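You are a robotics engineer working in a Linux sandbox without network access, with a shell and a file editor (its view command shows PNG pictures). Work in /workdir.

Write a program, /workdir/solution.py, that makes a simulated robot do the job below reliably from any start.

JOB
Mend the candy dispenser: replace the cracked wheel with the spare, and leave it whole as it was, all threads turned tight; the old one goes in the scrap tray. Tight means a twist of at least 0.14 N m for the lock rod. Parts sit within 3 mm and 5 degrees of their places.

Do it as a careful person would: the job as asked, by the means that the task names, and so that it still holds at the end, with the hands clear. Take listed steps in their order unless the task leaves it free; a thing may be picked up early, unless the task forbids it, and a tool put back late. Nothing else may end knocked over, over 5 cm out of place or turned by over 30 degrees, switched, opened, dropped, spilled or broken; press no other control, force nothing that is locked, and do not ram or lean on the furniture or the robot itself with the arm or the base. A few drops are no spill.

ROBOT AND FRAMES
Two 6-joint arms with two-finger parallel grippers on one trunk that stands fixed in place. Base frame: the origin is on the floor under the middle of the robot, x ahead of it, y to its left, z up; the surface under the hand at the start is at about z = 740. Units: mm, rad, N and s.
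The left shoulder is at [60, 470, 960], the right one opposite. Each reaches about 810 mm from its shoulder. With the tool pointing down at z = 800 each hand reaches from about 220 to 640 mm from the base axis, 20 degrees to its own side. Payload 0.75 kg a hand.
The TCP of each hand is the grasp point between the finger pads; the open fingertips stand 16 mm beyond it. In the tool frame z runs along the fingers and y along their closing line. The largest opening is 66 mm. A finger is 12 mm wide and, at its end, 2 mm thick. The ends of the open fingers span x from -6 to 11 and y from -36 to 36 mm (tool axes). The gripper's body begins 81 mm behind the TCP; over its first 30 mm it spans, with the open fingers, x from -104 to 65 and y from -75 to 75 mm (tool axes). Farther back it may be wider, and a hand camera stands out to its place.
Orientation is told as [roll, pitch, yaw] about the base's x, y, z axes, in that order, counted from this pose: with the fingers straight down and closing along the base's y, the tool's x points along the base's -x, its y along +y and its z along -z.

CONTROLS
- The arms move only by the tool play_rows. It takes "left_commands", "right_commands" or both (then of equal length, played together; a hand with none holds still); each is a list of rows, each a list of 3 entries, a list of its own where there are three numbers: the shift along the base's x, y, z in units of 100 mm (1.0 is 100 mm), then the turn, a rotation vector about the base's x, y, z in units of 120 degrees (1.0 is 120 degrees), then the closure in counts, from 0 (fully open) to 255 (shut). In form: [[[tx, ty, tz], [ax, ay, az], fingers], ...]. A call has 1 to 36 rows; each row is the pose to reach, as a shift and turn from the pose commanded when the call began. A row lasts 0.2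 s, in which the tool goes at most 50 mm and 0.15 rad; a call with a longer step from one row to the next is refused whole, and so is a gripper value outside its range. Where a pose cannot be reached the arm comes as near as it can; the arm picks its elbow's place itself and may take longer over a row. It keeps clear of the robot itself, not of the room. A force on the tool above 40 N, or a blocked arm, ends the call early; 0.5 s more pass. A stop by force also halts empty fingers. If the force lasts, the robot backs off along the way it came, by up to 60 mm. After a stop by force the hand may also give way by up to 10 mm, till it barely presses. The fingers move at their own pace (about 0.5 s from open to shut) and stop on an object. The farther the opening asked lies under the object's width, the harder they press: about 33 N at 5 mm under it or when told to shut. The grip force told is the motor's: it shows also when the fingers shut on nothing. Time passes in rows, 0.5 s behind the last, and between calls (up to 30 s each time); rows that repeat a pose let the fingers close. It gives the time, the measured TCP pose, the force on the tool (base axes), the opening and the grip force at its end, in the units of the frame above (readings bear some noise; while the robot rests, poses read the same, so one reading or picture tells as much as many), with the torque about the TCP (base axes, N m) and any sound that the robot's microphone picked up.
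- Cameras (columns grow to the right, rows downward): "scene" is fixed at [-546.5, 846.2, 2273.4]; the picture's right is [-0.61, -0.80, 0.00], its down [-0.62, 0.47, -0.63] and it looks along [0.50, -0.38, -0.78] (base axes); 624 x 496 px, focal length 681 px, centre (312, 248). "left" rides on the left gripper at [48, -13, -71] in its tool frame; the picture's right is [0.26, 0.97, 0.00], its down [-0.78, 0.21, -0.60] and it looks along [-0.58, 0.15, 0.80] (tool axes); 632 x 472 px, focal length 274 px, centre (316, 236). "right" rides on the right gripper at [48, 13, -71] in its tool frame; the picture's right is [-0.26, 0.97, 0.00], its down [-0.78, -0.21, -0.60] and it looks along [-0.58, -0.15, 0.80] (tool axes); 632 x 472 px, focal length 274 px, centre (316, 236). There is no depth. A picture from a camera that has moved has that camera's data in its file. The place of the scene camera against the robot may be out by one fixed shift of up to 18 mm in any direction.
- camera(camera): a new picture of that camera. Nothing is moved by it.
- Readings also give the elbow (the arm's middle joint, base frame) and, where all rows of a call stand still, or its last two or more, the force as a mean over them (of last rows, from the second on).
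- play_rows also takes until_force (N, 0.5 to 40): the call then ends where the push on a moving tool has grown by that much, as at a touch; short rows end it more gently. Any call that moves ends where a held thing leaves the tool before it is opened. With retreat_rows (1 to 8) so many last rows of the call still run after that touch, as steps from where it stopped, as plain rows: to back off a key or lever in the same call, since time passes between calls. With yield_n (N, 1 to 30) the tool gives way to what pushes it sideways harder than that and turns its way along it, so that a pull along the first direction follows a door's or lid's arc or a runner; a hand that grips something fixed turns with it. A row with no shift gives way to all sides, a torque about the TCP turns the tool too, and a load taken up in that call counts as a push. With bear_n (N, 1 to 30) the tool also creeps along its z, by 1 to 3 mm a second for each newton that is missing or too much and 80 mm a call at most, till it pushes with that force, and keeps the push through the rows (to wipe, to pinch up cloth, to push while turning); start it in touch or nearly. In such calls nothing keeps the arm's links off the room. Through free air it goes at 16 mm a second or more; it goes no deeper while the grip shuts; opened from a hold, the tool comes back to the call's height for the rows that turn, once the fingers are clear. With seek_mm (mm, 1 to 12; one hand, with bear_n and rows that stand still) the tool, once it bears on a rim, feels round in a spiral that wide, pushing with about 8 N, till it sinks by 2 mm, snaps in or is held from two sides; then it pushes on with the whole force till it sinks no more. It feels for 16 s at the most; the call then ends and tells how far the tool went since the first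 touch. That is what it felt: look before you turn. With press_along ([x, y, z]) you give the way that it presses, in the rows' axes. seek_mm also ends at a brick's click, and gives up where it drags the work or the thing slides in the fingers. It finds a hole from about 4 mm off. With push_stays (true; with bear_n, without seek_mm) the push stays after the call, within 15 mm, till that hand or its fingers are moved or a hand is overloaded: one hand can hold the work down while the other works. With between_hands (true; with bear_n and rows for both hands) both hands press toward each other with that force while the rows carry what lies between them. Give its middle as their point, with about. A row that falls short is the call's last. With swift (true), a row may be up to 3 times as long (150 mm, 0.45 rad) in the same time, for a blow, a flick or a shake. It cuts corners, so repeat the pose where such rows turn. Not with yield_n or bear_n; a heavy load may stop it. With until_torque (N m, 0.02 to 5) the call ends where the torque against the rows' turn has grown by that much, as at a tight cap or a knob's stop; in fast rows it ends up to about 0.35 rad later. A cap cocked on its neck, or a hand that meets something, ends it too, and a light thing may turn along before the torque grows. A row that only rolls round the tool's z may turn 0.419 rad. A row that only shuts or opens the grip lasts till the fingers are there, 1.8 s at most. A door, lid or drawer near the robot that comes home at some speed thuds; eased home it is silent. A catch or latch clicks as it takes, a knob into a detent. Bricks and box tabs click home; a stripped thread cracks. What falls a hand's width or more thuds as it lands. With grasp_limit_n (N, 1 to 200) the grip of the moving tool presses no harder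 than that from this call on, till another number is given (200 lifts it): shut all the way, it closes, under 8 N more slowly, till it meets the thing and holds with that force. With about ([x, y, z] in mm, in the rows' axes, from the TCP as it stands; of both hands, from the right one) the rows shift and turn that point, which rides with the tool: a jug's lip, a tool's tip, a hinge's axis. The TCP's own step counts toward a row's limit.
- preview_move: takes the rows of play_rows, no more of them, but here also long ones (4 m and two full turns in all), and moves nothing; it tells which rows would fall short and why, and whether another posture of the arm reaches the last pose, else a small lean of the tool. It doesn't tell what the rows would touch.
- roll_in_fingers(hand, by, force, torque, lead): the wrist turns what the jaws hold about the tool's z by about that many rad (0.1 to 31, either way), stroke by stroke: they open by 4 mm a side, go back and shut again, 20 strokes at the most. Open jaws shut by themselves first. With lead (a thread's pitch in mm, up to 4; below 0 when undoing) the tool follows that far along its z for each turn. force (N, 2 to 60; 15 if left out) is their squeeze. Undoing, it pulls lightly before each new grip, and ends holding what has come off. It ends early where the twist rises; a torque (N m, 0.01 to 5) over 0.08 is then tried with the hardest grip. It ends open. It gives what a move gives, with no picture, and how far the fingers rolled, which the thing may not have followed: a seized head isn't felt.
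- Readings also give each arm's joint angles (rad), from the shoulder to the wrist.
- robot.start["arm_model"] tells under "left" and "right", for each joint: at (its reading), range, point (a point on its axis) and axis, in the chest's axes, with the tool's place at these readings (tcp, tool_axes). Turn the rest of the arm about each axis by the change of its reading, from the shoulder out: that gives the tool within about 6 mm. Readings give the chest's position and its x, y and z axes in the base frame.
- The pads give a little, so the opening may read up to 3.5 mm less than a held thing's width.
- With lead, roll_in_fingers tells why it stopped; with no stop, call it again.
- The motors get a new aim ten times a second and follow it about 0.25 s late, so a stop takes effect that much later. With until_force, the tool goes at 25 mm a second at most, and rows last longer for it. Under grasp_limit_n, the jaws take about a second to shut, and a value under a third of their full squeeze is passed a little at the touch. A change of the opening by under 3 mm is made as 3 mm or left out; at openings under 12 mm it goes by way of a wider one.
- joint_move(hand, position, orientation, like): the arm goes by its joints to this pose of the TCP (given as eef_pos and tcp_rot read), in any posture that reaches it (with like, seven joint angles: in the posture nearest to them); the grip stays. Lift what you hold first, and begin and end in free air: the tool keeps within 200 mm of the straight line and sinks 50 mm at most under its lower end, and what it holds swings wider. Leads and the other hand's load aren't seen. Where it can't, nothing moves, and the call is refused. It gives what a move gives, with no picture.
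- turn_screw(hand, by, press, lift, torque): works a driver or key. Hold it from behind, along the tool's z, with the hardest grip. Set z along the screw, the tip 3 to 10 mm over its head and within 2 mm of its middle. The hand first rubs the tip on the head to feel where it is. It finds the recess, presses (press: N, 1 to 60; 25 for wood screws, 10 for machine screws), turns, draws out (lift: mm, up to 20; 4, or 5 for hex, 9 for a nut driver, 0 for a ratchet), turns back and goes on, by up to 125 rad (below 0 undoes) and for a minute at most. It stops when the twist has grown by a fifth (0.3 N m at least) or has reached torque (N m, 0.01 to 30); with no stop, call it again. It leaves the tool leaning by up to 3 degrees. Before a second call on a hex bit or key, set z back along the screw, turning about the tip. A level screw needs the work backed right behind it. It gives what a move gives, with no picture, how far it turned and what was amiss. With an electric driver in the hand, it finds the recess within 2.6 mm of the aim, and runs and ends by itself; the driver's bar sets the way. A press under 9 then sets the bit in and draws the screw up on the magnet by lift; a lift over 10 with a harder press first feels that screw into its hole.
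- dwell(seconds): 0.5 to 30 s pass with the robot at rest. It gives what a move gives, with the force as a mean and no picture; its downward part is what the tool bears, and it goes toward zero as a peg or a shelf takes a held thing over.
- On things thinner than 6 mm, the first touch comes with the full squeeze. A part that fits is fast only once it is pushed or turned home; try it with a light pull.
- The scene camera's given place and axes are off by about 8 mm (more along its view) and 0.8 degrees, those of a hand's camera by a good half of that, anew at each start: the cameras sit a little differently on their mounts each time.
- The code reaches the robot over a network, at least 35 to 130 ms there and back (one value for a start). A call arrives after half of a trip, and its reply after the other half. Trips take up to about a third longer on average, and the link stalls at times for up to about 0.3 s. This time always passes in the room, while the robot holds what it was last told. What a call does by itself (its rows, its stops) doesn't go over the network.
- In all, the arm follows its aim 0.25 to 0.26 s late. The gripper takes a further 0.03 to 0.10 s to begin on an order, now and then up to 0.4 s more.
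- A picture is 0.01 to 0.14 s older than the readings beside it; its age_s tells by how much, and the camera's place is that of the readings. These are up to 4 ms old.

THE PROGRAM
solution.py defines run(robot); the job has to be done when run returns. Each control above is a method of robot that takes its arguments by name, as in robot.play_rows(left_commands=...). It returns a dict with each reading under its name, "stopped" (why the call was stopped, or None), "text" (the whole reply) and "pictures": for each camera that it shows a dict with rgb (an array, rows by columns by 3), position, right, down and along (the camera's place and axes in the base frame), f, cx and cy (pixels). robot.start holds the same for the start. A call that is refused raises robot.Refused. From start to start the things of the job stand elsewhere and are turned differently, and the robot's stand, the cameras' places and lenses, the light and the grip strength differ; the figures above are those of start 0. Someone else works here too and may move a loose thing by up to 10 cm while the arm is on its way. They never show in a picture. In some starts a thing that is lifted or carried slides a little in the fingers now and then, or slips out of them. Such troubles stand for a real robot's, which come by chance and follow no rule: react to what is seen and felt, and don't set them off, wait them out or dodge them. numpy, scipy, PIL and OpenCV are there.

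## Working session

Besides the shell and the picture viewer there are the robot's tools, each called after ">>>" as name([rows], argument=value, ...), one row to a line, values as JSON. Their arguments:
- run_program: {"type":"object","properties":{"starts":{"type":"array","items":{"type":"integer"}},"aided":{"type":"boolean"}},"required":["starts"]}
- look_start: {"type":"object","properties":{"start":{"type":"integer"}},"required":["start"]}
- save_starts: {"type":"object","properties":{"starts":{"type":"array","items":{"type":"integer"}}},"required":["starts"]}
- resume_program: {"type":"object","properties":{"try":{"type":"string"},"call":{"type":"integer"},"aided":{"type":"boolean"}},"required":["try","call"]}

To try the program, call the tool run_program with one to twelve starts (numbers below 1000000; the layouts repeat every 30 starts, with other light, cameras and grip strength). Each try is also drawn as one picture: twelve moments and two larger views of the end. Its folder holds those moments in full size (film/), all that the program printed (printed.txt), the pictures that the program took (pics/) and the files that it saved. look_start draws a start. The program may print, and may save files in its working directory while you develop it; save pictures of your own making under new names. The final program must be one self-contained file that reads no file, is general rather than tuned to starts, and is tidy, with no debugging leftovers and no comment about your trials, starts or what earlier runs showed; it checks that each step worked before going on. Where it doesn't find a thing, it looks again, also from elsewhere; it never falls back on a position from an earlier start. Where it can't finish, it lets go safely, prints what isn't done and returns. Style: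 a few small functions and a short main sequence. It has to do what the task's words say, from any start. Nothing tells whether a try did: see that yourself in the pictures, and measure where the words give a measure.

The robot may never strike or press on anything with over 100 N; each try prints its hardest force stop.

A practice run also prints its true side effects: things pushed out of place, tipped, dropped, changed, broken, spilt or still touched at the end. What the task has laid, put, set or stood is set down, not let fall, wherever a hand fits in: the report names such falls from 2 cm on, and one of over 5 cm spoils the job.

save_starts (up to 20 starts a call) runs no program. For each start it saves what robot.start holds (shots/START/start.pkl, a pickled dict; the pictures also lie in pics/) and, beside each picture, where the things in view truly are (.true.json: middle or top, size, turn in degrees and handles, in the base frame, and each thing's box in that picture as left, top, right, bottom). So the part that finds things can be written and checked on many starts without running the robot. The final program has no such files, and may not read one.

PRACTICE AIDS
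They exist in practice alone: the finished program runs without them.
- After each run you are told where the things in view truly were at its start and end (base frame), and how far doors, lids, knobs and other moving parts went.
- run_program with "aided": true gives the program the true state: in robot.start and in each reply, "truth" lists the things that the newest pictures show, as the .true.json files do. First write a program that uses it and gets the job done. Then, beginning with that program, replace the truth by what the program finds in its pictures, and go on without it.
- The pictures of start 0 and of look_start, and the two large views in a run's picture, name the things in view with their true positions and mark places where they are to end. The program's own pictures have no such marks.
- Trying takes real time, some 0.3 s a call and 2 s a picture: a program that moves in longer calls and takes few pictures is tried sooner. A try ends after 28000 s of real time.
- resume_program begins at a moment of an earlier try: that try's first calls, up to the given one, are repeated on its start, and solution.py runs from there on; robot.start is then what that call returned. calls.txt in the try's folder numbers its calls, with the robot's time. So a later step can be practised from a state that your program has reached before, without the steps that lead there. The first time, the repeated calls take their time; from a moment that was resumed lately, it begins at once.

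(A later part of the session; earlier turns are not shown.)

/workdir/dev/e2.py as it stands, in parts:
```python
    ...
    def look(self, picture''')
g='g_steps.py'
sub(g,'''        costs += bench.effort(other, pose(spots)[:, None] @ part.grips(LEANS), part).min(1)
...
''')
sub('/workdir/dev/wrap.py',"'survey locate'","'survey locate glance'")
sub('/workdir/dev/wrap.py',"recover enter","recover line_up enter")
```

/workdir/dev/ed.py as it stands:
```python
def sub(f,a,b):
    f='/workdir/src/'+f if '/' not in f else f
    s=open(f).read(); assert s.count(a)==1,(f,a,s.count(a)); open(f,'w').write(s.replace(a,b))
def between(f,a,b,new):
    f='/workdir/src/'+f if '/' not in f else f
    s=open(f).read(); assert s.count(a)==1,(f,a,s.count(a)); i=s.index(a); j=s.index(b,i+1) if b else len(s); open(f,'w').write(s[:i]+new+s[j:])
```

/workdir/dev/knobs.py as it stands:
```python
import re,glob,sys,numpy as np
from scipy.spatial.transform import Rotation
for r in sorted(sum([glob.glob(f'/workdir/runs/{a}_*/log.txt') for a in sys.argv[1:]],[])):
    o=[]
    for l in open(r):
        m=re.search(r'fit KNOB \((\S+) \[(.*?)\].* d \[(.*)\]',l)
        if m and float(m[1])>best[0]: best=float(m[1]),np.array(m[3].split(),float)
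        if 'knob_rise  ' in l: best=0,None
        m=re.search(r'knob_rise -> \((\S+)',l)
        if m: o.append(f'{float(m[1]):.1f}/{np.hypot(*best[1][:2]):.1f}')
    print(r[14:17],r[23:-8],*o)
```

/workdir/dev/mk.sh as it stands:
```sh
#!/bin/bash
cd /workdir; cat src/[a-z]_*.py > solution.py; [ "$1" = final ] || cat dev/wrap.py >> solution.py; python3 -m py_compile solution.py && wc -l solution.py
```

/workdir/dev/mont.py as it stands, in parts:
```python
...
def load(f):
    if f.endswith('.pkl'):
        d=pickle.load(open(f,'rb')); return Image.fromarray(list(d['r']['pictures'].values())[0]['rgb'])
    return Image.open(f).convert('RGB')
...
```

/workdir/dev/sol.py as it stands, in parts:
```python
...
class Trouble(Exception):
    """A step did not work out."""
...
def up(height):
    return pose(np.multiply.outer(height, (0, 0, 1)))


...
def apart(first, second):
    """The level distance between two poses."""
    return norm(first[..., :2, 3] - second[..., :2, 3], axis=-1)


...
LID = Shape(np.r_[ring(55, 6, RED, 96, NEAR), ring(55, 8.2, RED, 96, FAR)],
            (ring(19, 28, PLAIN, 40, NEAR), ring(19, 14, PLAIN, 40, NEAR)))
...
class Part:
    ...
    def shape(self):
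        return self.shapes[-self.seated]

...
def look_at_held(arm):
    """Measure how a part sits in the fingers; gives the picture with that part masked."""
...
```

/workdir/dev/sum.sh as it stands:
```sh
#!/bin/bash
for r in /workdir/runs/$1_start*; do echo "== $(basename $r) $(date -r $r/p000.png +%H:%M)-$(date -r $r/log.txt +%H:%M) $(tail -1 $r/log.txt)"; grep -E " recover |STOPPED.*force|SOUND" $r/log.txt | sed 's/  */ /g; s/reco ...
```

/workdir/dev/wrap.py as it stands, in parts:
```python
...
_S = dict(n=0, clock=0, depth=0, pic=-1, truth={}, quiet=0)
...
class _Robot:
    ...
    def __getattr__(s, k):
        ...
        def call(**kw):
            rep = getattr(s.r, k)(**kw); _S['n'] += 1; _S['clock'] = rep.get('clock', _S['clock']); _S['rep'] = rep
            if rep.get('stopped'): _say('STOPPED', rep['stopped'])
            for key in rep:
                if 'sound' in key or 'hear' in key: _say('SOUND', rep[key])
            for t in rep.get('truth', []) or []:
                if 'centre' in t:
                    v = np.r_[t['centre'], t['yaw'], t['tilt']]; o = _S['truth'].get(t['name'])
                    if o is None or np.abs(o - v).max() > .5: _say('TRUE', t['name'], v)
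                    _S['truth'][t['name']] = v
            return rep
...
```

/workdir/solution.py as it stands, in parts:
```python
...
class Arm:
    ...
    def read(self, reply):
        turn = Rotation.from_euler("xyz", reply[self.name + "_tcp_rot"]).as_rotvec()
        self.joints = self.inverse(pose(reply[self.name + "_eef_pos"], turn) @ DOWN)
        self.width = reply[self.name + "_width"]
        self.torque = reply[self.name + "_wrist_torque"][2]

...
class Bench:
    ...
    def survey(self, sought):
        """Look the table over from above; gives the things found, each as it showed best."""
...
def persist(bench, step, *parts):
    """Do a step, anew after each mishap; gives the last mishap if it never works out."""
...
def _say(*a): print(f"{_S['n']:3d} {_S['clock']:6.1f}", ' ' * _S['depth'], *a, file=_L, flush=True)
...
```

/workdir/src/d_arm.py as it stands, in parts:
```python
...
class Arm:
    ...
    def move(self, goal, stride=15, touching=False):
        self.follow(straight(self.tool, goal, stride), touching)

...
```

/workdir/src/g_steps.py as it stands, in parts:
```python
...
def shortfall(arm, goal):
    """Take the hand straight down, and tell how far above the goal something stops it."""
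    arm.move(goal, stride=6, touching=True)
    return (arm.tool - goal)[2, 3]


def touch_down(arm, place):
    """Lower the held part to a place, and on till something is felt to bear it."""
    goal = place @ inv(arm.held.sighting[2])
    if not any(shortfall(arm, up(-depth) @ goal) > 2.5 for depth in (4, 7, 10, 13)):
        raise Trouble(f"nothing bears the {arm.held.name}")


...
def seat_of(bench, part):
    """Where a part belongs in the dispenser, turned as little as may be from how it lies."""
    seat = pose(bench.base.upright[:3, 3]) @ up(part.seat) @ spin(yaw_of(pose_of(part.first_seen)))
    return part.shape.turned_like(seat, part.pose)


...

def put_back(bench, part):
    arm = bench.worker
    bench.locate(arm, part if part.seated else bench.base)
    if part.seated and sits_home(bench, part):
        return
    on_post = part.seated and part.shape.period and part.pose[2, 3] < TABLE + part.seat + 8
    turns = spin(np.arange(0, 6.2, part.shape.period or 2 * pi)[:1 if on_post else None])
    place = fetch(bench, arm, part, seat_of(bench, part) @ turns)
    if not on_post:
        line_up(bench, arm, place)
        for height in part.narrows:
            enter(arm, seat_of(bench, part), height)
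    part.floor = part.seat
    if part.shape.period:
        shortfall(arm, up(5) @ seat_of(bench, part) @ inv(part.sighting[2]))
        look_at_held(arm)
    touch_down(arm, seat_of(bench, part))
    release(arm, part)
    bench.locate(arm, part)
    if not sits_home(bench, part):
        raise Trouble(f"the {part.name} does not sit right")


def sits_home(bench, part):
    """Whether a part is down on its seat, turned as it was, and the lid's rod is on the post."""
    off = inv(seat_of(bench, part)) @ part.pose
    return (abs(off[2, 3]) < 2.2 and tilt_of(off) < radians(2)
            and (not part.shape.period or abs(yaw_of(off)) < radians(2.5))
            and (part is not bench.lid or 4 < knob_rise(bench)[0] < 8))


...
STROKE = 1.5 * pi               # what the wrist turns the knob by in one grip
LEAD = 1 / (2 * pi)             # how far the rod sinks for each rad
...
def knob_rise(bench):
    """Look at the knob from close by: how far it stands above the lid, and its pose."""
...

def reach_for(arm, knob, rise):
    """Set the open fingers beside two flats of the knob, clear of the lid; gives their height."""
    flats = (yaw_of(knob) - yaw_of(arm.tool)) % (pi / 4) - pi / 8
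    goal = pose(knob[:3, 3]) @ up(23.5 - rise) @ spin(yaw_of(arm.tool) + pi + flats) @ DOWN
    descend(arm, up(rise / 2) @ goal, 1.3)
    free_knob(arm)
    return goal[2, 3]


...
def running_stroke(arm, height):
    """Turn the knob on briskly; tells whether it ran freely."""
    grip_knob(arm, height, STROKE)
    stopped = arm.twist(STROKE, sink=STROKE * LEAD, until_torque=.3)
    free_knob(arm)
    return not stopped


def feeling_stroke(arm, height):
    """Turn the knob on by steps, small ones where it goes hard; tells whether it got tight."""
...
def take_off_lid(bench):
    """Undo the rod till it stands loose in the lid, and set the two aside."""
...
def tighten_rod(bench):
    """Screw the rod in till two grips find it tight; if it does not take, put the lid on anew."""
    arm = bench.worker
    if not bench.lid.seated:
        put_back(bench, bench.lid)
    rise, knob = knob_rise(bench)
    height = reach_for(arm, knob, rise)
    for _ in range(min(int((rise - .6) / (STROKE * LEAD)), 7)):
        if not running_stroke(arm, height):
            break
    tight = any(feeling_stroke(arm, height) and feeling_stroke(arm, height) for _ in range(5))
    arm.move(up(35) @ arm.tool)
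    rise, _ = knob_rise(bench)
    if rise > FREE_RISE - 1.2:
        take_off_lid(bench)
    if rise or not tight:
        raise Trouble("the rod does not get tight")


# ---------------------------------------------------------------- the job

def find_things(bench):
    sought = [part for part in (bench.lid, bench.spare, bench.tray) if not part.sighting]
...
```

```bash
cd /workdir; cat > dev/walk.py <<'E'
import re,glob,sys,numpy as np
R=[]
for r in sorted(sum([glob.glob(f'/workdir/runs/{a}_*/log.txt') for a in sys.argv[1:]],[])):
    o=[]; tw=0; last=None
    for l in open(r):
        if ' twist ' in l: tw=1
        m=re.search(r'fit LID \(\S+ \[(.*?)\]',l)
        if m:
            v=np.array(m[1].split(),float)[:2]
            if tw: o.append(round(float(np.hypot(*(v-last))),1)); tw=0; far=np.hypot(*(v-(60,470)))
            last=v
    if len(o)>1: R.append((o[0],o[-1],r[14:17]+'_'+r[23:-8],round(far)))
print(len(R)); print(sorted(R)[-10:]); print(sorted(R,key=lambda x:x[1])[-6:]); print(sorted(R,key=lambda x:x[3])[-12:])
E
python3 dev/walk.py 044 049 052 055 056;  awk '$1>=31 && $1<=96' runs/056_start91/log.txt | grep -E "twist|jaws|go" | sed 's/  */ /g' | sed -E 's/ at [-0-9.]+//; s/\]\[.*\]y/] /; s/ w [0-9.]+//; s/miss.*//' | cut -d' ' -f4- | paste - - - - - | cut -c1-230
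```

```text
56
[(2.1, 0.2, '056_89', 546), (2.2, 0.7, '056_90', 348), (2.7, 0.7, '044_54', 466), (2.8, 0.9, '052_68', 525), (3.0, 0.3, '044_59', 546), (3.2, 1.8, '055_62', 542), (4.2, 0.2, '052_69', 504), (5.5, 0.5, '049_37', 474), (5.5, 0.9, '052_70', 456), (9.7, 1.3, '056_91', 536)]
[(0.2, 2.4, '044_36', 424), (0.1, 2.5, '044_32', 549), (0.4, 2.5, '049_48', 496), (1.1, 2.6, '044_41', 454), (1.4, 3.1, '044_39', 507), (0.3, 8.1, '044_38', 529)]
[(1.5, 0.6, '055_76', 518), (0.2, 0.6, '052_65', 521), (1.6, 0.1, '044_35', 522), (2.8, 0.9, '052_68', 525), (0.3, 8.1, '044_38', 529), (9.7, 1.3, '056_91', 536), (1.0, 0.3, '052_61', 538), (3.2, 1.8, '055_62', 542), (3.0, 0.3, '044_59', 546), (2.1, 0.2, '056_89', 546), (0.1, 2.5, '044_32', 549), (1.7, 1.5, '044_31', 573)]
go 7 [485.8 140.2 963.6] -59.5 	jaws 48.5 48.0 [484.8 140.9 956.1] -59.6 F17	twist 2.36 mz 0.0 [484.9 140.8 956.5] 165.7	go 4 [484.5 141.1 976.4] 165.6 	go 4 [484.7 140.9 957.8] 165.6 
go 4 [484.5 140.8 976.9] 165.6 	go 4 [484.8 141.2 963.7] 165.6 	jaws 0 30.4 [484.4 140.6 964. ] 165.6 F2	twist -0.60 mz -0.04 [484.8 140.8 964.2] -160.0	twist -4.11 mz -0.11 [486.9 144.6 964.7] 75.5
jaws 48.5 48.4 [486.8 144.6 964.2] 75.6 F3	twist 4.71 mz 0.0 [486.7 145.1 964.3] 166.0	jaws 0 30.4 [486.1 143.8 964.2] 165.6 F13	twist -0.07 mz -0.09 [486. 143.6 964.3] 169.5	twist -4.64 mz -0.07 [487.5 144.9 965. ] 75.2
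jaws 48.5 48.4 [487.6 145. 965. ] 75.5 F9	twist 4.71 mz 0.07 [487.4 145.2 965.5] 166.0	jaws 0 30.4 [487. 144.5 965.5] 165.6 F14	twist -0.07 mz -0.09 [487. 144.2 965.5] 169.3	twist -4.64 mz -0.03 [486.8 144.5 966.4] 75.3
jaws 48.5 48.4 [486.7 144.9 966. ] 75.7 F15	twist 4.71 mz 0.02 [486.2 145. 965.2] 166.0	jaws 0 30.4 [486.2 144.9 965.1] 165.7 F22	twist -0.07 mz -0.03 [486.2 144.8 965.1] 169.0	twist -4.64 mz -0.1 [488.3 147. 965.7] 75.7
jaws 48.5 48.4 [488.4 147.1 965.7] 75.7 F11	twist 4.71 mz -0.02 [487.7 147. 964.7] 165.9	jaws 0 30.4 [487.4 145.9 964.7] 165.5 F24	twist -0.07 mz -0.07 [487.3 145.8 964.9] 169.4	twist -4.64 mz -0.08 [488. 147.4 965.8] 75.2
jaws 48.5 48.4 [488.2 147.7 965.8] 75.5 F11	twist 4.71 mz 0.05 [488.4 147.7 964.3] 165.8	jaws 0 30.4 [488.1 147.2 964.4] 165.7 F3	twist -0.07 mz -0.05 [487.9 147.2 964.4] 169.0	twist -4.64 mz -0.1 [488.3 147.5 964.9] 75.6
jaws 48.5 48.4 [488.4 147.6 964.9] 75.6 F13	twist 4.71 mz 0.0 [487.4 148.3 964.9] 165.9	jaws 0 30.4 [487.4 147.5 964.6] 165.8 F15	twist -0.07 mz -0.04 [487.4 147.4 964.6] 169.0	twist -4.64 mz -0.1 [489.2 149.5 965.3] 75.6
jaws 48.5 48.4 [489.2 149.7 965.3] 75.7 F13	twist 4.71 mz -0.02 [488.4 149.9 964.4] 165.8	jaws 0 30.4 [488.2 148.9 964.2] 165.8 F4	twist -0.07 mz -0.09 [488.2 148.9 964.2] 169.4	twist -4.64 mz -0.07 [488.7 148.9 964.9] 75.4
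jaws 48.5 48.4 [488.7 149.1 964.9] 75.8 F8	go 5 [488.5 150.3 998.6] 75.9 	go 22 [ 465.8 154.8 1028.8] -38.1 	jaws 66.0 65.9 [ 465.9 155.2 1028.8] -38.0 F16	
```

```bash
cd /workdir/dev; python3 - <<'E'
from ed import *
sub('g_steps.py','''    if part.shape.period:
        shortfall(arm, up(5) @ seat_of(bench, part) @ inv(part.sighting[2]))
        look_at_held(arm)
    touch_down(arm, seat_of(bench, part))
''','''    if not part.shape.period or slides_down(arm, seat_of(bench, part)):
        touch_down(arm, seat_of(bench, part))
''')
sub('g_steps.py','''def put_back(bench, part):''','''def slides_down(arm, seat):
    """Take the held part down the post to just above its seat, unless it jams on the way."""
    jammed = shortfall(arm, up(5) @ seat @ inv(arm.held.sighting[2])) > 4
    look_at_held(arm)
    return not jammed


def put_back(bench, part):''')
sub('g_steps.py','''(part is not bench.lid or 4 < knob_rise(bench)[0] < 8))''','''(part is not bench.lid or rod_is_on_post(bench)))''')
sub('g_steps.py','''def reach_for(arm, knob, rise):''','''def rod_is_on_post(bench):
    rise, knob = knob_rise(bench)
    return 4 < rise < 8 and apart(knob, bench.lid.pose) < 2.3


def reach_for(arm, knob, rise):''')
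between('g_steps.py','''        put_back(bench, bench.lid)
    rise, knob''','''

# ---------------------------------------------------------------- the job''','''        put_back(bench, bench.lid)
    first_rise, knob = knob_rise(bench)
    height = reach_for(arm, knob, first_rise)
    for _ in range(min(int((first_rise - .6) / (STROKE * LEAD)), 7)):
        if not running_stroke(arm, height):
            break
    tight = any(feeling_stroke(arm, height) and feeling_stroke(arm, height) for _ in range(5))
    arm.move(up(35) @ arm.tool)
    rise, knob = knob_rise(bench)
    on_post = apart(knob, bench.lid.pose) < 1.7
    if tight and on_post and not rise:
        return
    if not on_post or rise > first_rise - 1.2:
        take_off_lid(bench)
    raise Trouble("the rod does not get tight")
''')
sub('/workdir/dev/wrap.py',"""            if rep.get('stopped'):""","""            if _S['n'] > 1000: raise RuntimeError('too many calls (dev limit)')
            if rep.get('stopped'):""")
E
cd ..; dev/mk.sh; awk 'length>100' src/*.py; awk '($1>=176 && $1<=192)' runs/056_start82/log.txt | cut -c1-130 | grep -v " fit .*(0\.[0-6]\|jaws\|jump\| go " | awk '{k=$0; sub(/^ *[0-9]+ +[0-9.]+ +/,"",k); if(substr(k,1,12)!=p) print $1,k; p=substr(k,1,12)}' | tail -22
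```

```text
1472 solution.py
180 fit WHEEL_BROWN (0.90 [ 508.5 -158.9  745.4][-0.5  0.2]y-167.1) d [-4.1  3.5  1.4] c0.74
180 put_back  spare wheel 
180 locate  left dispenser 
185 PIC 32 left [368.2 239.4 922.6][0.1 0.1]y-36.8 err [-0.1  0.6  1.9  0.4 -2.4] 1.7
185 fit BASE (0.96 [388.6 225.  739.7][0.2 0. ]y-102.1) d [-0.2  0.2 -0.3] c0.98
185 fetch  left spare wheel <3> 
185 plan  left spare wheel <3> 
185 plan -> ([ 2.8  1.1 26. ][0. 0.]y22.5 [388.8 224.9 810. ][0. 0.]y-102.0)
185 locate  left spare wheel 
187 PIC 33 left [414.2  27.  872.3][ 0.2 -0. ]y-51.2 err [-0.1  0.7  1.9  0.3 -1.9] 1.8
187 fit WHEEL_WHITE (0.91 [439.6  -0.1 739.7][-0.3  0.3]y-2.1) d [-0.6  2.9 -0.3] c0.87
187 plan  left spare wheel <3> 
187 TROUBLE the spare wheel is out of reach
187 recover  the spare wheel is out of reach 
189 put_back  spare wheel 
189 locate  left dispenser 
191 PIC 34 left [367.9 239.2 921.5][0.1 0.1]y-36.5 err [-0.2  0.7  1.9  0.4 -1.9] 1.4
191 fit BASE (0.96 [388.6 225.2 739.9][-0. -0.]y-102.6) d [ 0.1 -0.  -0.1] c0.97
191 fetch  left spare wheel <3> 
191 plan  left spare wheel <3> 
191 set_aside  spare wheel left {'taker': <<run_path>.Arm object at 0x7ff0daffd6a0>}
191 locate  left spare wheel 
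```

>>> run_program(starts=[83,85,92,93,94,95,96,97,98,99,100,101])

```text
start 83: the program ran to its end; ended at 914 s after 510 calls; force stops 0; side effects: none; picture: runs/057_start83/film.png
truly, at the start (base frame, mm): candy dispenser base middle [364.0, 119.0, 802.0], turned -78.0 degrees; spare middle [304.0, -87.0, 751.0], turned -81.0 degrees; brush disc middle [374.0, 121.0, 843.0], turned -78.0 degrees; candy dispenser globe middle [374.0, 121.0, 876.0], turned -78.0 degrees; candy dispenser lid middle [374.0, 121.0, 926.0], turned -78.0 degrees; lock rod middle [374.0, 121.0, 908.0], turned -78.0 degrees; cracked wheel middle [374.0, 121.0, 821.0], turned -78.0 degrees; scrap tray top [391.0, -259.0, 744.0], turned -58.0 degrees; scrap tray middle [391.0, -259.0, 753.0], turned -58.0 degrees
truly, at the end (base frame, mm): candy dispenser base middle [364.0, 119.0, 802.0], turned -77.0 degrees; brush disc middle [374.0, 121.0, 843.0], turned -77.0 degrees; candy dispenser globe middle [374.0, 120.0, 876.0], turned -77.0 degrees; candy dispenser lid middle [374.0, 120.0, 926.0], turned -86.0 degrees; lock rod middle [374.0, 121.0, 908.0], turned 91.0 degrees; cracked wheel middle [392.0, -252.0, 755.0], turned -74.0 degrees; scrap tray top [391.0, -259.0, 744.0], turned -58.0 degrees; scrap tray middle [391.0, -259.0, 753.0], turned -58.0 degrees

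start 85: the program ran to its end; ended at 772 s after 431 calls; force stops 0; side effects: none; picture: runs/057_start85/film.png
truly, at the start (base frame, mm): candy dispenser base middle [306.0, 240.0, 802.0], turned -13.0 degrees; spare middle [241.0, 58.0, 751.0], turned -100.0 degrees; brush disc middle [309.0, 250.0, 843.0], turned -13.0 degrees; candy dispenser globe middle [309.0, 250.0, 876.0], turned -13.0 degrees; candy dispenser lid middle [309.0, 250.0, 926.0], turned -13.0 degrees; lock rod middle [309.0, 250.0, 908.0], turned -13.0 degrees; cracked wheel middle [309.0, 250.0, 821.0], turned -13.0 degrees; scrap tray top [424.0, -99.0, 744.0], turned -73.0 degrees; leaflet middle [575.0, 496.0, 873.0], turned -108.0 degrees
truly, at the end (base frame, mm): candy dispenser base middle [307.0, 241.0, 802.0], turned -12.0 degrees; brush disc middle [310.0, 251.0, 843.0], turned -12.0 degrees; candy dispenser globe middle [310.0, 251.0, 876.0], turned -11.0 degrees; candy dispenser lid middle [310.0, 251.0, 926.0], turned -10.0 degrees; lock rod middle [309.0, 251.0, 908.0], turned 94.0 degrees; cracked wheel middle [428.0, -97.0, 755.0], turned -74.0 degrees; scrap tray top [424.0, -99.0, 744.0], turned -73.0 degrees; leaflet middle [575.0, 496.0, 873.0], turned -108.0 degrees

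start 92: the program ran to its end; ended at 847 s after 427 calls; force stops 0; side effects: none; picture: runs/057_start92/film.png
truly, at the start (base frame, mm): candy dispenser base middle [410.0, 57.0, 802.0], turned -113.0 degrees; spare middle [365.0, -155.0, 751.0], turned -28.0 degrees; brush disc middle [420.0, 53.0, 843.0], turned -113.0 degrees; candy dispenser globe middle [420.0, 53.0, 876.0], turned -113.0 degrees; candy dispenser lid middle [420.0, 53.0, 926.0], turned -113.0 degrees; lock rod middle [420.0, 53.0, 908.0], turned -113.0 degrees; cracked wheel middle [420.0, 53.0, 821.0], turned -113.0 degrees; scrap tray top [457.0, -329.0, 744.0], turned -125.0 degrees; scrap tray middle [457.0, -329.0, 753.0], turned -125.0 degrees
truly, at the end (base frame, mm): candy dispenser base middle [410.0, 57.0, 802.0], turned -113.0 degrees; spare middle [420.0, 53.0, 821.0], turned 7.0 degrees; brush disc middle [420.0, 53.0, 843.0], turned -113.0 degrees; candy dispenser globe middle [420.0, 53.0, 876.0], turned -115.0 degrees; candy dispenser lid middle [420.0, 53.0, 926.0], turned -114.0 degrees; lock rod middle [420.0, 53.0, 908.0], turned -24.0 degrees; cracked wheel middle [463.0, -330.0, 755.0], turned 178.0 degrees; scrap tray top [457.0, -329.0, 744.0], turned -125.0 degrees; scrap tray middle [457.0, -329.0, 753.0], turned -125.0 degrees

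start 93: the program ran to its end; ended at 773 s after 423 calls; force stops 0; side effects: none; picture: runs/057_start93/film.png
truly, at the start (base frame, mm): candy dispenser base middle [261.0, 113.0, 802.0], turned -143.0 degrees; spare middle [461.0, 97.0, 751.0], turned 143.0 degrees; brush disc middle [267.0, 105.0, 843.0], turned -143.0 degrees; candy dispenser globe middle [267.0, 105.0, 876.0], turned -143.0 degrees; candy dispenser lid middle [267.0, 105.0, 926.0], turned -143.0 degrees; lock rod middle [267.0, 105.0, 908.0], turned -143.0 degrees; cracked wheel middle [267.0, 105.0, 821.0], turned -143.0 degrees; scrap tray top [298.0, -206.0, 744.0], turned -79.0 degrees; scrap tray middle [298.0, -206.0, 753.0], turned -79.0 degrees
truly, at the end (base frame, mm): candy dispenser base middle [261.0, 113.0, 802.0], turned -143.0 degrees; candy dispenser globe middle [268.0, 105.0, 876.0], turned -147.0 degrees; candy dispenser lid middle [267.0, 105.0, 926.0], turned -142.0 degrees; lock rod middle [267.0, 105.0, 908.0], turned -38.0 degrees; cracked wheel middle [300.0, -204.0, 755.0], turned 86.0 degrees; scrap tray top [298.0, -206.0, 744.0], turned -79.0 degrees; scrap tray middle [298.0, -206.0, 753.0], turned -79.0 degrees

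start 94: the program ran to its end; ended at 790 s after 446 calls; force stops 0; side effects: none; picture: runs/057_start94/film.png
truly, at the start (base frame, mm): candy dispenser base middle [348.0, 181.0, 802.0], turned -70.0 degrees; spare middle [279.0, 16.0, 751.0], turned -80.0 degrees; brush disc middle [358.0, 185.0, 843.0], turned -70.0 degrees; candy dispenser globe middle [358.0, 185.0, 876.0], turned -70.0 degrees; candy dispenser lid middle [358.0, 185.0, 926.0], turned -70.0 degrees; lock rod middle [358.0, 185.0, 908.0], turned -70.0 degrees; cracked wheel middle [358.0, 185.0, 821.0], turned -70.0 degrees; scrap tray top [481.0, -207.0, 744.0], turned -64.0 degrees; scrap tray middle [481.0, -207.0, 753.0], turned -64.0 degrees
truly, at the end (base frame, mm): candy dispenser base middle [348.0, 181.0, 802.0], turned -69.0 degrees; spare middle [357.0, 184.0, 821.0], turned -69.0 degrees; brush disc middle [358.0, 184.0, 843.0], turned -69.0 degrees; candy dispenser globe middle [358.0, 184.0, 876.0], turned -74.0 degrees; candy dispenser lid middle [358.0, 184.0, 926.0], turned -65.0 degrees; lock rod middle [358.0, 184.0, 908.0], turned -101.0 degrees; cracked wheel middle [483.0, -204.0, 755.0], turned -139.0 degrees; scrap tray top [481.0, -207.0, 744.0], turned -64.0 degrees

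start 95: the program ran to its end; ended at 993 s after 538 calls; force stops 1, the hardest at 40 N; side effects: none; picture: runs/057_start95/film.png
truly, at the start (base frame, mm): candy dispenser base middle [459.0, 148.0, 802.0], turned -91.0 degrees; spare middle [437.0, -26.0, 751.0], turned -53.0 degrees; brush disc middle [470.0, 148.0, 843.0], turned -91.0 degrees; candy dispenser globe middle [470.0, 148.0, 876.0], turned -91.0 degrees; candy dispenser lid middle [470.0, 148.0, 926.0], turned -91.0 degrees; lock rod middle [470.0, 148.0, 908.0], turned -91.0 degrees; scrap tray top [531.0, -240.0, 744.0], turned -93.0 degrees; scrap tray middle [531.0, -240.0, 753.0], turned -93.0 degrees
truly, at the end (base frame, mm): candy dispenser base middle [455.0, 153.0, 802.0], turned -88.0 degrees; brush disc middle [466.0, 153.0, 843.0], turned -87.0 degrees; candy dispenser globe middle [465.0, 153.0, 876.0], turned -85.0 degrees; candy dispenser lid middle [465.0, 154.0, 926.0], turned -89.0 degrees; lock rod middle [465.0, 153.0, 908.0], turned 50.0 degrees; cracked wheel middle [535.0, -235.0, 755.0], turned -77.0 degrees; scrap tray top [531.0, -240.0, 744.0], turned -93.0 degrees

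start 96: the program ran to its end; ended at 813 s after 438 calls; force stops 0; side effects: none; picture: runs/057_start96/film.png
truly, at the start (base frame, mm): candy dispenser base middle [392.0, 219.0, 802.0], turned -41.0 degrees; spare middle [345.0, -25.0, 751.0], turned -52.0 degrees; brush disc middle [399.0, 227.0, 843.0], turned -41.0 degrees; candy dispenser globe middle [399.0, 227.0, 876.0], turned -41.0 degrees; candy dispenser lid middle [399.0, 227.0, 926.0], turned -41.0 degrees; lock rod middle [399.0, 227.0, 908.0], turned -41.0 degrees; cracked wheel middle [399.0, 227.0, 821.0], turned -41.0 degrees; scrap tray top [581.0, -250.0, 744.0], turned -95.0 degrees
truly, at the end (base frame, mm): candy dispenser base middle [391.0, 219.0, 802.0], turned -41.0 degrees; spare middle [399.0, 227.0, 821.0], turned -42.0 degrees; brush disc middle [399.0, 228.0, 843.0], turned -41.0 degrees; candy dispenser globe middle [400.0, 227.0, 876.0], turned -35.0 degrees; candy dispenser lid middle [399.0, 227.0, 926.0], turned -40.0 degrees; lock rod middle [398.0, 227.0, 908.0], turned 47.0 degrees; cracked wheel middle [580.0, -242.0, 755.0], turned -35.0 degrees; scrap tray top [581.0, -250.0, 744.0], turned -95.0 degrees

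start 97: the program ran to its end; ended at 853 s after 451 calls; force stops 0; side effects: none; picture: runs/057_start97/film.png
truly, at the start (base frame, mm): candy dispenser base middle [395.0, 148.0, 802.0], turned -152.0 degrees; spare middle [419.0, -62.0, 751.0], turned 155.0 degrees; brush disc middle [400.0, 139.0, 843.0], turned -152.0 degrees; candy dispenser globe middle [400.0, 139.0, 876.0], turned -152.0 degrees; candy dispenser lid middle [400.0, 139.0, 926.0], turned -152.0 degrees; lock rod middle [400.0, 139.0, 908.0], turned -152.0 degrees; cracked wheel middle [400.0, 139.0, 821.0], turned -152.0 degrees; scrap tray top [377.0, -264.0, 744.0], turned -79.0 degrees; scrap tray middle [377.0, -264.0, 753.0], turned -79.0 degrees
truly, at the end (base frame, mm): candy dispenser base middle [395.0, 147.0, 802.0], turned -151.0 degrees; brush disc middle [400.0, 138.0, 843.0], turned -151.0 degrees; candy dispenser globe middle [401.0, 138.0, 876.0], turned -146.0 degrees; candy dispenser lid middle [400.0, 138.0, 926.0], turned -152.0 degrees; lock rod middle [400.0, 138.0, 908.0], turned -47.0 degrees; cracked wheel middle [382.0, -272.0, 755.0], turned 99.0 degrees; scrap tray top [378.0, -266.0, 744.0], turned -79.0 degrees; scrap tray middle [378.0, -266.0, 753.0], turned -79.0 degrees

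start 98: the program ran to its end; ended at 817 s after 447 calls; force stops 0; side effects: none; picture: runs/057_start98/film.png
truly, at the start (base frame, mm): candy dispenser base middle [435.0, 114.0, 802.0], turned -40.0 degrees; spare middle [264.0, -8.0, 751.0], turned 9.0 degrees; brush disc middle [442.0, 122.0, 843.0], turned -40.0 degrees; candy dispenser globe middle [442.0, 122.0, 876.0], turned -40.0 degrees; candy dispenser lid middle [442.0, 122.0, 926.0], turned -40.0 degrees; lock rod middle [442.0, 122.0, 908.0], turned -40.0 degrees; cracked wheel middle [442.0, 122.0, 821.0], turned -40.0 degrees; scrap tray top [475.0, -148.0, 744.0], turned -109.0 degrees; scrap tray middle [475.0, -148.0, 753.0], turned -109.0 degrees
truly, at the end (base frame, mm): candy dispenser base middle [435.0, 115.0, 802.0], turned -39.0 degrees; brush disc middle [442.0, 123.0, 843.0], turned -40.0 degrees; candy dispenser globe middle [442.0, 124.0, 876.0], turned -33.0 degrees; candy dispenser lid middle [442.0, 123.0, 926.0], turned -31.0 degrees; lock rod middle [442.0, 123.0, 908.0], turned 68.0 degrees; cracked wheel middle [475.0, -149.0, 755.0], turned -47.0 degrees; scrap tray top [475.0, -148.0, 744.0], turned -109.0 degrees

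start 99: the program ran to its end; ended at 854 s after 470 calls; force stops 0; side effects: none; picture: runs/057_start99/film.png
truly, at the start (base frame, mm): candy dispenser base middle [426.0, 134.0, 802.0], turned -122.0 degrees; spare middle [453.0, -98.0, 751.0], turned -68.0 degrees; brush disc middle [435.0, 128.0, 843.0], turned -122.0 degrees; candy dispenser globe middle [435.0, 128.0, 876.0], turned -122.0 degrees; candy dispenser lid middle [435.0, 128.0, 926.0], turned -122.0 degrees; lock rod middle [435.0, 128.0, 908.0], turned -122.0 degrees; cracked wheel middle [435.0, 128.0, 821.0], turned -122.0 degrees; scrap tray top [566.0, -248.0, 744.0], turned -96.0 degrees; leaflet middle [681.0, 251.0, 873.0], turned -99.0 degrees
truly, at the end (base frame, mm): candy dispenser base middle [427.0, 130.0, 802.0], turned -122.0 degrees; brush disc middle [436.0, 124.0, 843.0], turned -121.0 degrees; candy dispenser globe middle [437.0, 124.0, 876.0], turned -126.0 degrees; candy dispenser lid middle [436.0, 124.0, 926.0], turned -120.0 degrees; lock rod middle [436.0, 125.0, 908.0], turned -18.0 degrees; cracked wheel middle [570.0, -251.0, 755.0], turned -126.0 degrees

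start 100: the program ran to its end; ended at 843 s after 437 calls; force stops 0; side effects: none; picture: runs/057_start100/film.png
truly, at the start (base frame, mm): candy dispenser base middle [406.0, 192.0, 802.0], turned -86.0 degrees; spare middle [233.0, 76.0, 751.0], turned -37.0 degrees; brush disc middle [416.0, 193.0, 843.0], turned -86.0 degrees; candy dispenser globe middle [416.0, 193.0, 876.0], turned -86.0 degrees; candy dispenser lid middle [416.0, 193.0, 926.0], turned -86.0 degrees; lock rod middle [416.0, 193.0, 908.0], turned -86.0 degrees; cracked wheel middle [416.0, 193.0, 821.0], turned -86.0 degrees; scrap tray top [306.0, -210.0, 744.0], turned -91.0 degrees; scrap tray middle [306.0, -210.0, 753.0], turned -91.0 degrees
truly, at the end (base frame, mm): candy dispenser base middle [406.0, 191.0, 802.0], turned -85.0 degrees; brush disc middle [417.0, 192.0, 843.0], turned -85.0 degrees; candy dispenser globe middle [417.0, 191.0, 876.0], turned -79.0 degrees; candy dispenser lid middle [416.0, 192.0, 926.0], turned -86.0 degrees; lock rod middle [416.0, 192.0, 908.0], turned 17.0 degrees; cracked wheel middle [308.0, -211.0, 755.0], turned -91.0 degrees; scrap tray top [306.0, -210.0, 744.0], turned -91.0 degrees; scrap tray middle [306.0, -210.0, 753.0], turned -91.0 degrees

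start 101: the program ran to its end; ended at 502 s after 200 calls; force stops 0; side effects: none; picture: runs/057_start101/film.png
truly, at the start (base frame, mm): candy dispenser base middle [393.0, 179.0, 802.0], turned -130.0 degrees; spare middle [335.0, -47.0, 751.0], turned -63.0 degrees; brush disc middle [401.0, 172.0, 843.0], turned -130.0 degrees; candy dispenser globe middle [401.0, 172.0, 876.0], turned -130.0 degrees; candy dispenser lid middle [401.0, 172.0, 926.0], turned -130.0 degrees; lock rod middle [401.0, 172.0, 908.0], turned -130.0 degrees; cracked wheel middle [401.0, 172.0, 821.0], turned -130.0 degrees; scrap tray top [516.0, -211.0, 744.0], turned -110.0 degrees; scrap tray middle [516.0, -211.0, 753.0], turned -110.0 degrees
truly, at the end (base frame, mm): candy dispenser base middle [392.0, 179.0, 802.0], turned -129.0 degrees; spare middle [335.0, -47.0, 751.0], turned -63.0 degrees; brush disc middle [401.0, 172.0, 843.0], turned -129.0 degrees; candy dispenser globe middle [518.0, 139.0, 803.0], turned 75.0 degrees; candy dispenser lid middle [522.0, 576.0, 754.0], turned -68.0 degrees; lock rod middle [521.0, 577.0, 790.0], turned -71.0 degrees; cracked wheel middle [400.0, 172.0, 821.0], turned -129.0 degrees; scrap tray top [516.0, -211.0, 744.0], turned -110.0 degrees; leaflet middle [711.0, 243.0, 873.0], turned -79.0 degrees
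RuntimeError: too many surveys (dev limit)
```

```bash
cd /workdir; dev/sum.sh 057 14; cat dev/exp_53.py
```

```text
== 057_start100 02:55-03:16 437  842.9  END cpu 32.239417282000005

== 057_start101 02:55-03:08 200  501.7  END cpu 148.83121446799998
125 247.7 SOUND thud;125 247.7  12 (left hand): the held thing left the tool; the commanded;162 362.8 the globe is not to be seen ;194 481.6 the globe is not to be seen ;
== 057_start83 02:55-03:18 510  914.4  END cpu 31.325217142
314 639.3 the lid does not sit right ;
== 057_start85 02:55-03:15 431  771.9  END cpu 27.215576543999997

== 057_start92 02:55-03:16 427  847.3  END cpu 31.049945848
206 456.2 the spare wheel is no longer where it was ;
== 057_start93 02:55-03:15 423  773.0  END cpu 27.081883811

== 057_start94 02:55-03:16 446  789.9  END cpu 28.779069694

== 057_start95 02:55-03:20 538  993.3  END cpu 31.676425928000004
159 314.8 STOPPED  2 (left hand): the force on the tool passed its lim;
== 057_start96 02:55-03:16 438  813.4  END cpu 30.118394421999998

== 057_start97 02:55-03:17 451  852.5  END cpu 30.298656751

== 057_start98 02:55-03:16 447  817.0  END cpu 30.654446511
120 239.6  6 (left hand): the held thing left the tool; the commanded ;
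== 057_start99 02:55-03:16 470  853.5  END cpu 28.390365147999997
330 662.8 the lid has slipped out ;

def _run(robot):
    st = dict(robot.start)
    _say(list(st), list(st.get('pictures', {})))
    if 'arm_model' not in st: st['arm_model'] = _pk.load(open('/workdir/shots/0/start.pkl', 'rb'))['arm_model']
    rep = robot.play_rows(left_commands=[[[0,0,0],[0,0,0],0]]*4)
    st.update({k: v for k, v in rep.items() if k.startswith('left') or k.startswith('right')})
    st['pictures'] = {n: robot.camera(camera=n)['pictures'][n] for n in ('left', 'right')}
    robot.start = st
    bench = Bench(robot)
    for a, f in zip(bench.arms, (40, 33)): a.error = _pk.load(open(f'/workdir/runs/049_start53/p{f:03d}.pk', 'rb'))['error']
    bench.worker = bench.arms[0]
    for p in (bench.lid, bench.globe, bench.disc, bench.cracked): p.floor = 0
    bench.cracked.fallen = True; bench.cracked.note(bench.arms[1], pose((400,-240,800)))
    bench.survey([bench.base, bench.tray, bench.spare, bench.cracked, bench.lid, bench.globe, bench.disc])
    _say('RESULT', persist(bench, scrap, bench.cracked))
```

```bash
cd /workdir; F='{k=$0; sub(/^ *[0-9]+ +[0-9.]+ +/,"",k); if(substr(k,1,12)!=p || k~/^go/) print $1,k; p=substr(k,1,12)}'; awk '($1>=122 && $1<=128)' runs/057_start101/log.txt | cut -c1-130 | grep -v " fit .*(0\.[0-6]" | awk "$F"; echo; awk '($1>=155 && $1<=166)' runs/057_start95/log.txt | cut -c1-130 | grep -v " fit .*(0\.[0-6]" | awk "$F"; ls runs/057_start101/film; grep -m3 -A0 "PIC 2[0-2] " runs/057_start101/log.txt | cut -c1-80; python3 - <<'E'
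import cv2,numpy as np,glob
a=[cv2.resize(cv2.imread(f),(632,472)) for f in ('/workdir/runs/057_start101/p019.png',sorted(glob.glob('/workdir/runs/057_start101/film/*'))[-1])]
cv2.imwrite('/workdir/m.png',np.hstack(a))
E
```

```text
122 jaws 23.2 23.2 [440.9 209.9 953.8][ 0.2 -0.2]y-45.1 F3
123 go 6 [439.2 210.9 923.2][-0.1  0.1]y-45.1 miss [-0.9  0.8  0.2] F7
124 jaws 0 2.9 [439.1 210.9 923.2][-0.1  0.1]y-45.1 F5
124 set_down  left [360. 500. 740.][0. 0.]y60.0 
125 STOPPED stopped in row 12 (left hand): the held thing left the tool; the commanded pose is now the measured one
125 SOUND thud
125 TROUBLE stopped in row 12 (left hand): the held thing left the tool; the commanded pose is now the measured one
125 recover  stopped in row 12 (left hand): the held thing left the tool; the commanded pose is now the measured one 
126 jaws 23.2 22.9 [447.9 356.7 974.3][0.4 0. ]y-23.3 F2
127 go 5 [ 446.4  355.9 1002.1][-0.1  0.1]y-23.3 miss [-1.3 -0.8 -2.7] F7
128 go 12 [384.2 191.2 993.7][-0.5  0.2]y-40.7 miss [ 0.4 -0.7 -2.3] F7

155 go 21 [382.8 341.2 820. ][ 0.2 -0.1]y-12.7 miss [ 0.   1.4 -0.8] F4
156 PIC 22 left [382.8 341.2 820. ][ 0.2 -0.1]y-12.7 err [ 0.3 -0.4 -2.   0.2 -1. ] 2.2
156 fit DISC_GREY (0.87 [379.7 341.9 798.7][0. 0.]y-57.8) d [-0.3  0.5 -0.4] c0.81
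157 go 11 [383.2 337.8 769.8][ 0.3 -0.1]y-12.3 miss [ 0.1 -1.5 -1.5] F6
158 go 5 [383.9 337.6 761.6][ 0.6 -0.1]y-12.3 miss [ 0.8 -1.7  4.4] F18
159 STOPPED stopped in row 2 (left hand): the force on the tool passed its limit at 40 N (the readings are from after th
159 jaws 41.3 35.1 [384.2 337.2 760.9][ 0.6 -0.1]y-12.3 F2
160 go 5 [383.2 338.4 790.4][ 0. -0.]y-12.5 miss [-0.7  1.2 -2.6] F10
160 scrap  cracked wheel 
160 set_aside  cracked wheel {'taker': <<run_path>.Arm object at 0x7f7148bc2350>}
160 locate  left cracked wheel 
161 go 18 [441.7 163.  939.1][-0.1  0.2]y-38.8 miss [-3.8  1.9 -1.9] F17
162 jump left [444.3 160.7 946.4][ 0.2 -0.3]y-38.9 miss [-1.2 -0.3  5.4] 
163 jaws 66.0 65.8 [443.6 160.7 946.6][ 0.1 -0. ]y-38.9 F8
164 jump left [444.9 159.8 946.5][ 0.5 -0.4]y-38.9 miss [-0.6 -1.2  5.5] 
165 PIC 23 left [444.9 159.8 946.5][ 0.5 -0.4]y-38.9 err [ 0.3 -0.4 -2.   0.2 -1. ] 2.2
165 fit BASE (0.83 [465.7 144.6 738.5][-0. -0.]y-87.8) d [ 0.7 -0.8 -1.5] c0.97
165 fit WHEEL_BRIGHT (0.72 [465.2 144.5 809.7][-0.2  0.1]y32.3) d [-0.5  0.1 -0.3] c0.62
165 plan  left cracked wheel <657> <657> 
165 plan -> ([-0. -3. 26.][-0. -0.]y-90.0 [320.  20. 740.][0. 0.]y2.3)
165 pick  left cracked wheel [-0. -3. 26.][-0. -0.]y-90.0 
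166 go 11 [465.7 140.5 868.4][ 0.3 -0.2]y-58.0 miss [-0.9 -1.5  0.7] F5
00_0s.png
01_30s.png
02_58s.png
03_84s.png
04_106s.png
05_136s.png
06_160s.png
07_204s.png
08_264s.png
09_338s.png
10_404s.png
11_502s.png
134  263.5    PIC 20 left [405.6 321.3 903.4][0.1 0.1]y-23.6 err [ 0.1 -0.1  1.3
--
136  270.3    PIC 21 left [412.8 340.2 928.8][0.1 0.1]y-23.5 err [ 0.1 -0.1  1.3
--
139  282.2     PIC 22 right [ 432.9 -402.8 1069. ][ 0.1 -0.1]y-0.3 err [-0.1  0.
```

View /workdir/m.png

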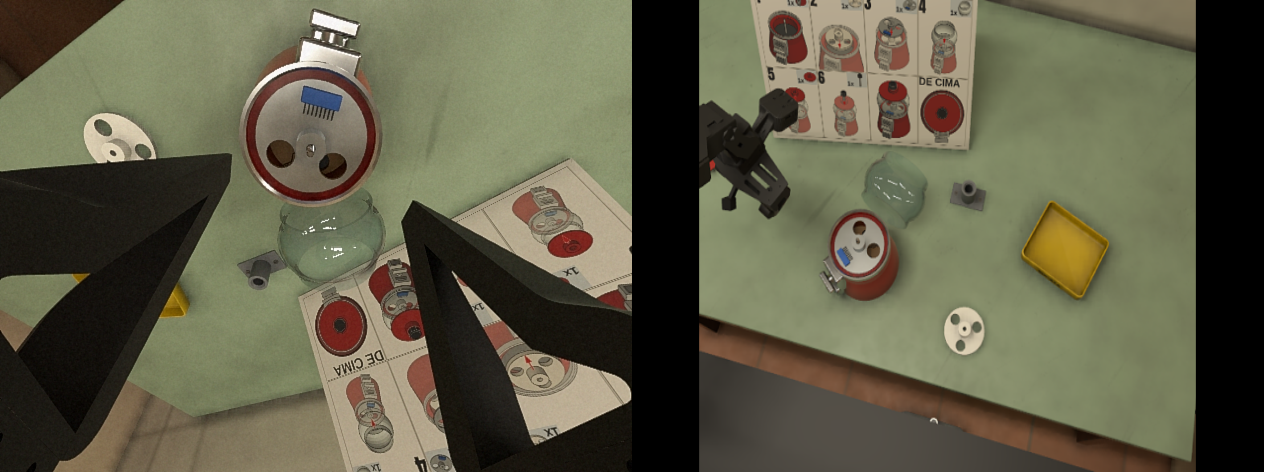

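```bash
cd /workdir; python3 - <<'E'
s=open('dev/exp_53.py').read()
s=s[:s.index("    for a, f in zip")]+'''    bench.arms[0].error = _pk.load(open('/workdir/runs/056_start85/p065.pk', 'rb'))['error']
    bench.worker = bench.arms[0]
    bench.cracked.floor = 4; bench.spare.floor = 70
    bench.survey([bench.lid, bench.tray])
    bench.lid.first_seen = bench.lid.sighting
    _say('RESULT', persist(bench, tighten_rod))
    persist(bench, clear_hands)
'''
open('dev/exp_85.py','w').write(s)
E
cat dev/exp_85.py >> solution.py; sed -n '640,645p' runs/056_start85/calls.txt | cut -c1-100
```

```text
640 978.7 s play_rows
641 978.7 s camera
642 980.5 s play_rows
643 982.6 s play_rows
644 985.0 s play_rows
645 985.0 s camera
```

>>> resume_program(try="056_start85", call=643, aided=true)

```text
start 85: the program ran to its end; ended at 1811 s after 636 calls; force stops 0; side effects: none; picture: runs/058_start85/film.png
truly, at the start (base frame, mm): candy dispenser base middle [306.0, 240.0, 802.0], turned -13.0 degrees; spare middle [241.0, 58.0, 751.0], turned -100.0 degrees; brush disc middle [309.0, 250.0, 843.0], turned -13.0 degrees; candy dispenser globe middle [309.0, 250.0, 876.0], turned -13.0 degrees; candy dispenser lid middle [309.0, 250.0, 926.0], turned -13.0 degrees; lock rod middle [309.0, 250.0, 908.0], turned -13.0 degrees; cracked wheel middle [309.0, 250.0, 821.0], turned -13.0 degrees; scrap tray top [424.0, -99.0, 744.0], turned -73.0 degrees; leaflet middle [575.0, 496.0, 873.0], turned -108.0 degrees
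truly, at the end (base frame, mm): candy dispenser base middle [304.0, 240.0, 802.0], turned -15.0 degrees; brush disc middle [306.0, 251.0, 843.0], turned -15.0 degrees; candy dispenser globe middle [307.0, 251.0, 876.0], turned 27.0 degrees; candy dispenser lid middle [307.0, 251.0, 926.0], turned 132.0 degrees; lock rod middle [307.0, 250.0, 908.0], turned 98.0 degrees; cracked wheel middle [428.0, -98.0, 755.0], turned -74.0 degrees; scrap tray top [424.0, -99.0, 744.0], turned -73.0 degrees; leaflet middle [575.0, 496.0, 873.0], turned -108.0 degrees
```

```bash
cd /workdir; grep -E "knob_rise ->|TROUBLE|RESULT|take_off_lid|put_back|set_aside" runs/058_start85/log.txt | cut -c1-100; python3 dev/knobs.py 057 058 | paste - - -; dev/mk.sh
```

```text
 33 1040.7   knob_rise -> (0.00 [297.9 243.2 940.4][ 0.1 -0.1]y13.8)
366 1380.7   knob_rise -> (0.00 [298.2 244.7 939.9][-0.1 -0.3]y11.7)
366 1380.7   take_off_lid  
370 1386.3    knob_rise -> (-0.00 [298.5 244.8 939.6][-0.3 -0.5]y11.9)
430 1490.7    set_aside  lid 
451 1536.7   TROUBLE the rod does not get tight
453 1540.2   put_back  lid 
488 1611.8     knob_rise -> (5.70 [299.8 242.2 945. ][0.4 0.8]y7.8)
492 1617.6   knob_rise -> (5.52 [300.1 242.1 944.9][ 0.2 -0.2]y7.8)
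635 1805.6   knob_rise -> (-0.00 [299.2 240.2 938.9][ 0.2 -0.2]y7.6)
635 1805.6  RESULT None
057 100 -0.0/0.4 5.4/0.8 5.4/0.8 -0.0/0.1	057 101 -0.0/0.3	057 83 -0.0/0.5 6.0/3.1 5.8/3.3 5.2/0.6 5.1/0.5 -0.0/0.2
057 85 -0.0/0.2 5.3/0.8 5.3/0.8 -0.0/0.4	057 92 -0.0/0.2 5.9/0.3 6.0/0.3 0.0/0.4	057 93 0.0/0.1 5.6/0.9 5.4/0.8 0.0/0.3
057 94 -0.0/0.4 5.4/0.4 5.3/0.5 -0.0/0.5	057 95 0.0/0.1 5.9/1.4 5.8/1.6 0.0/0.6	057 96 0.0/0.2 5.4/0.6 5.6/0.6 0.0/0.5
057 97 0.0/0.1 5.8/0.9 5.8/0.9 0.0/0.0	057 98 -0.0/0.4 5.1/1.0 5.1/0.9 0.0/0.7	057 99 -0.0/0.6 5.1/0.6 5.2/0.6 -0.0/0.3
058 85 0.0/2.4 0.0/1.5 -0.0/1.5 5.7/0.2 5.5/0.3 -0.0/1.3		
1472 solution.py
```

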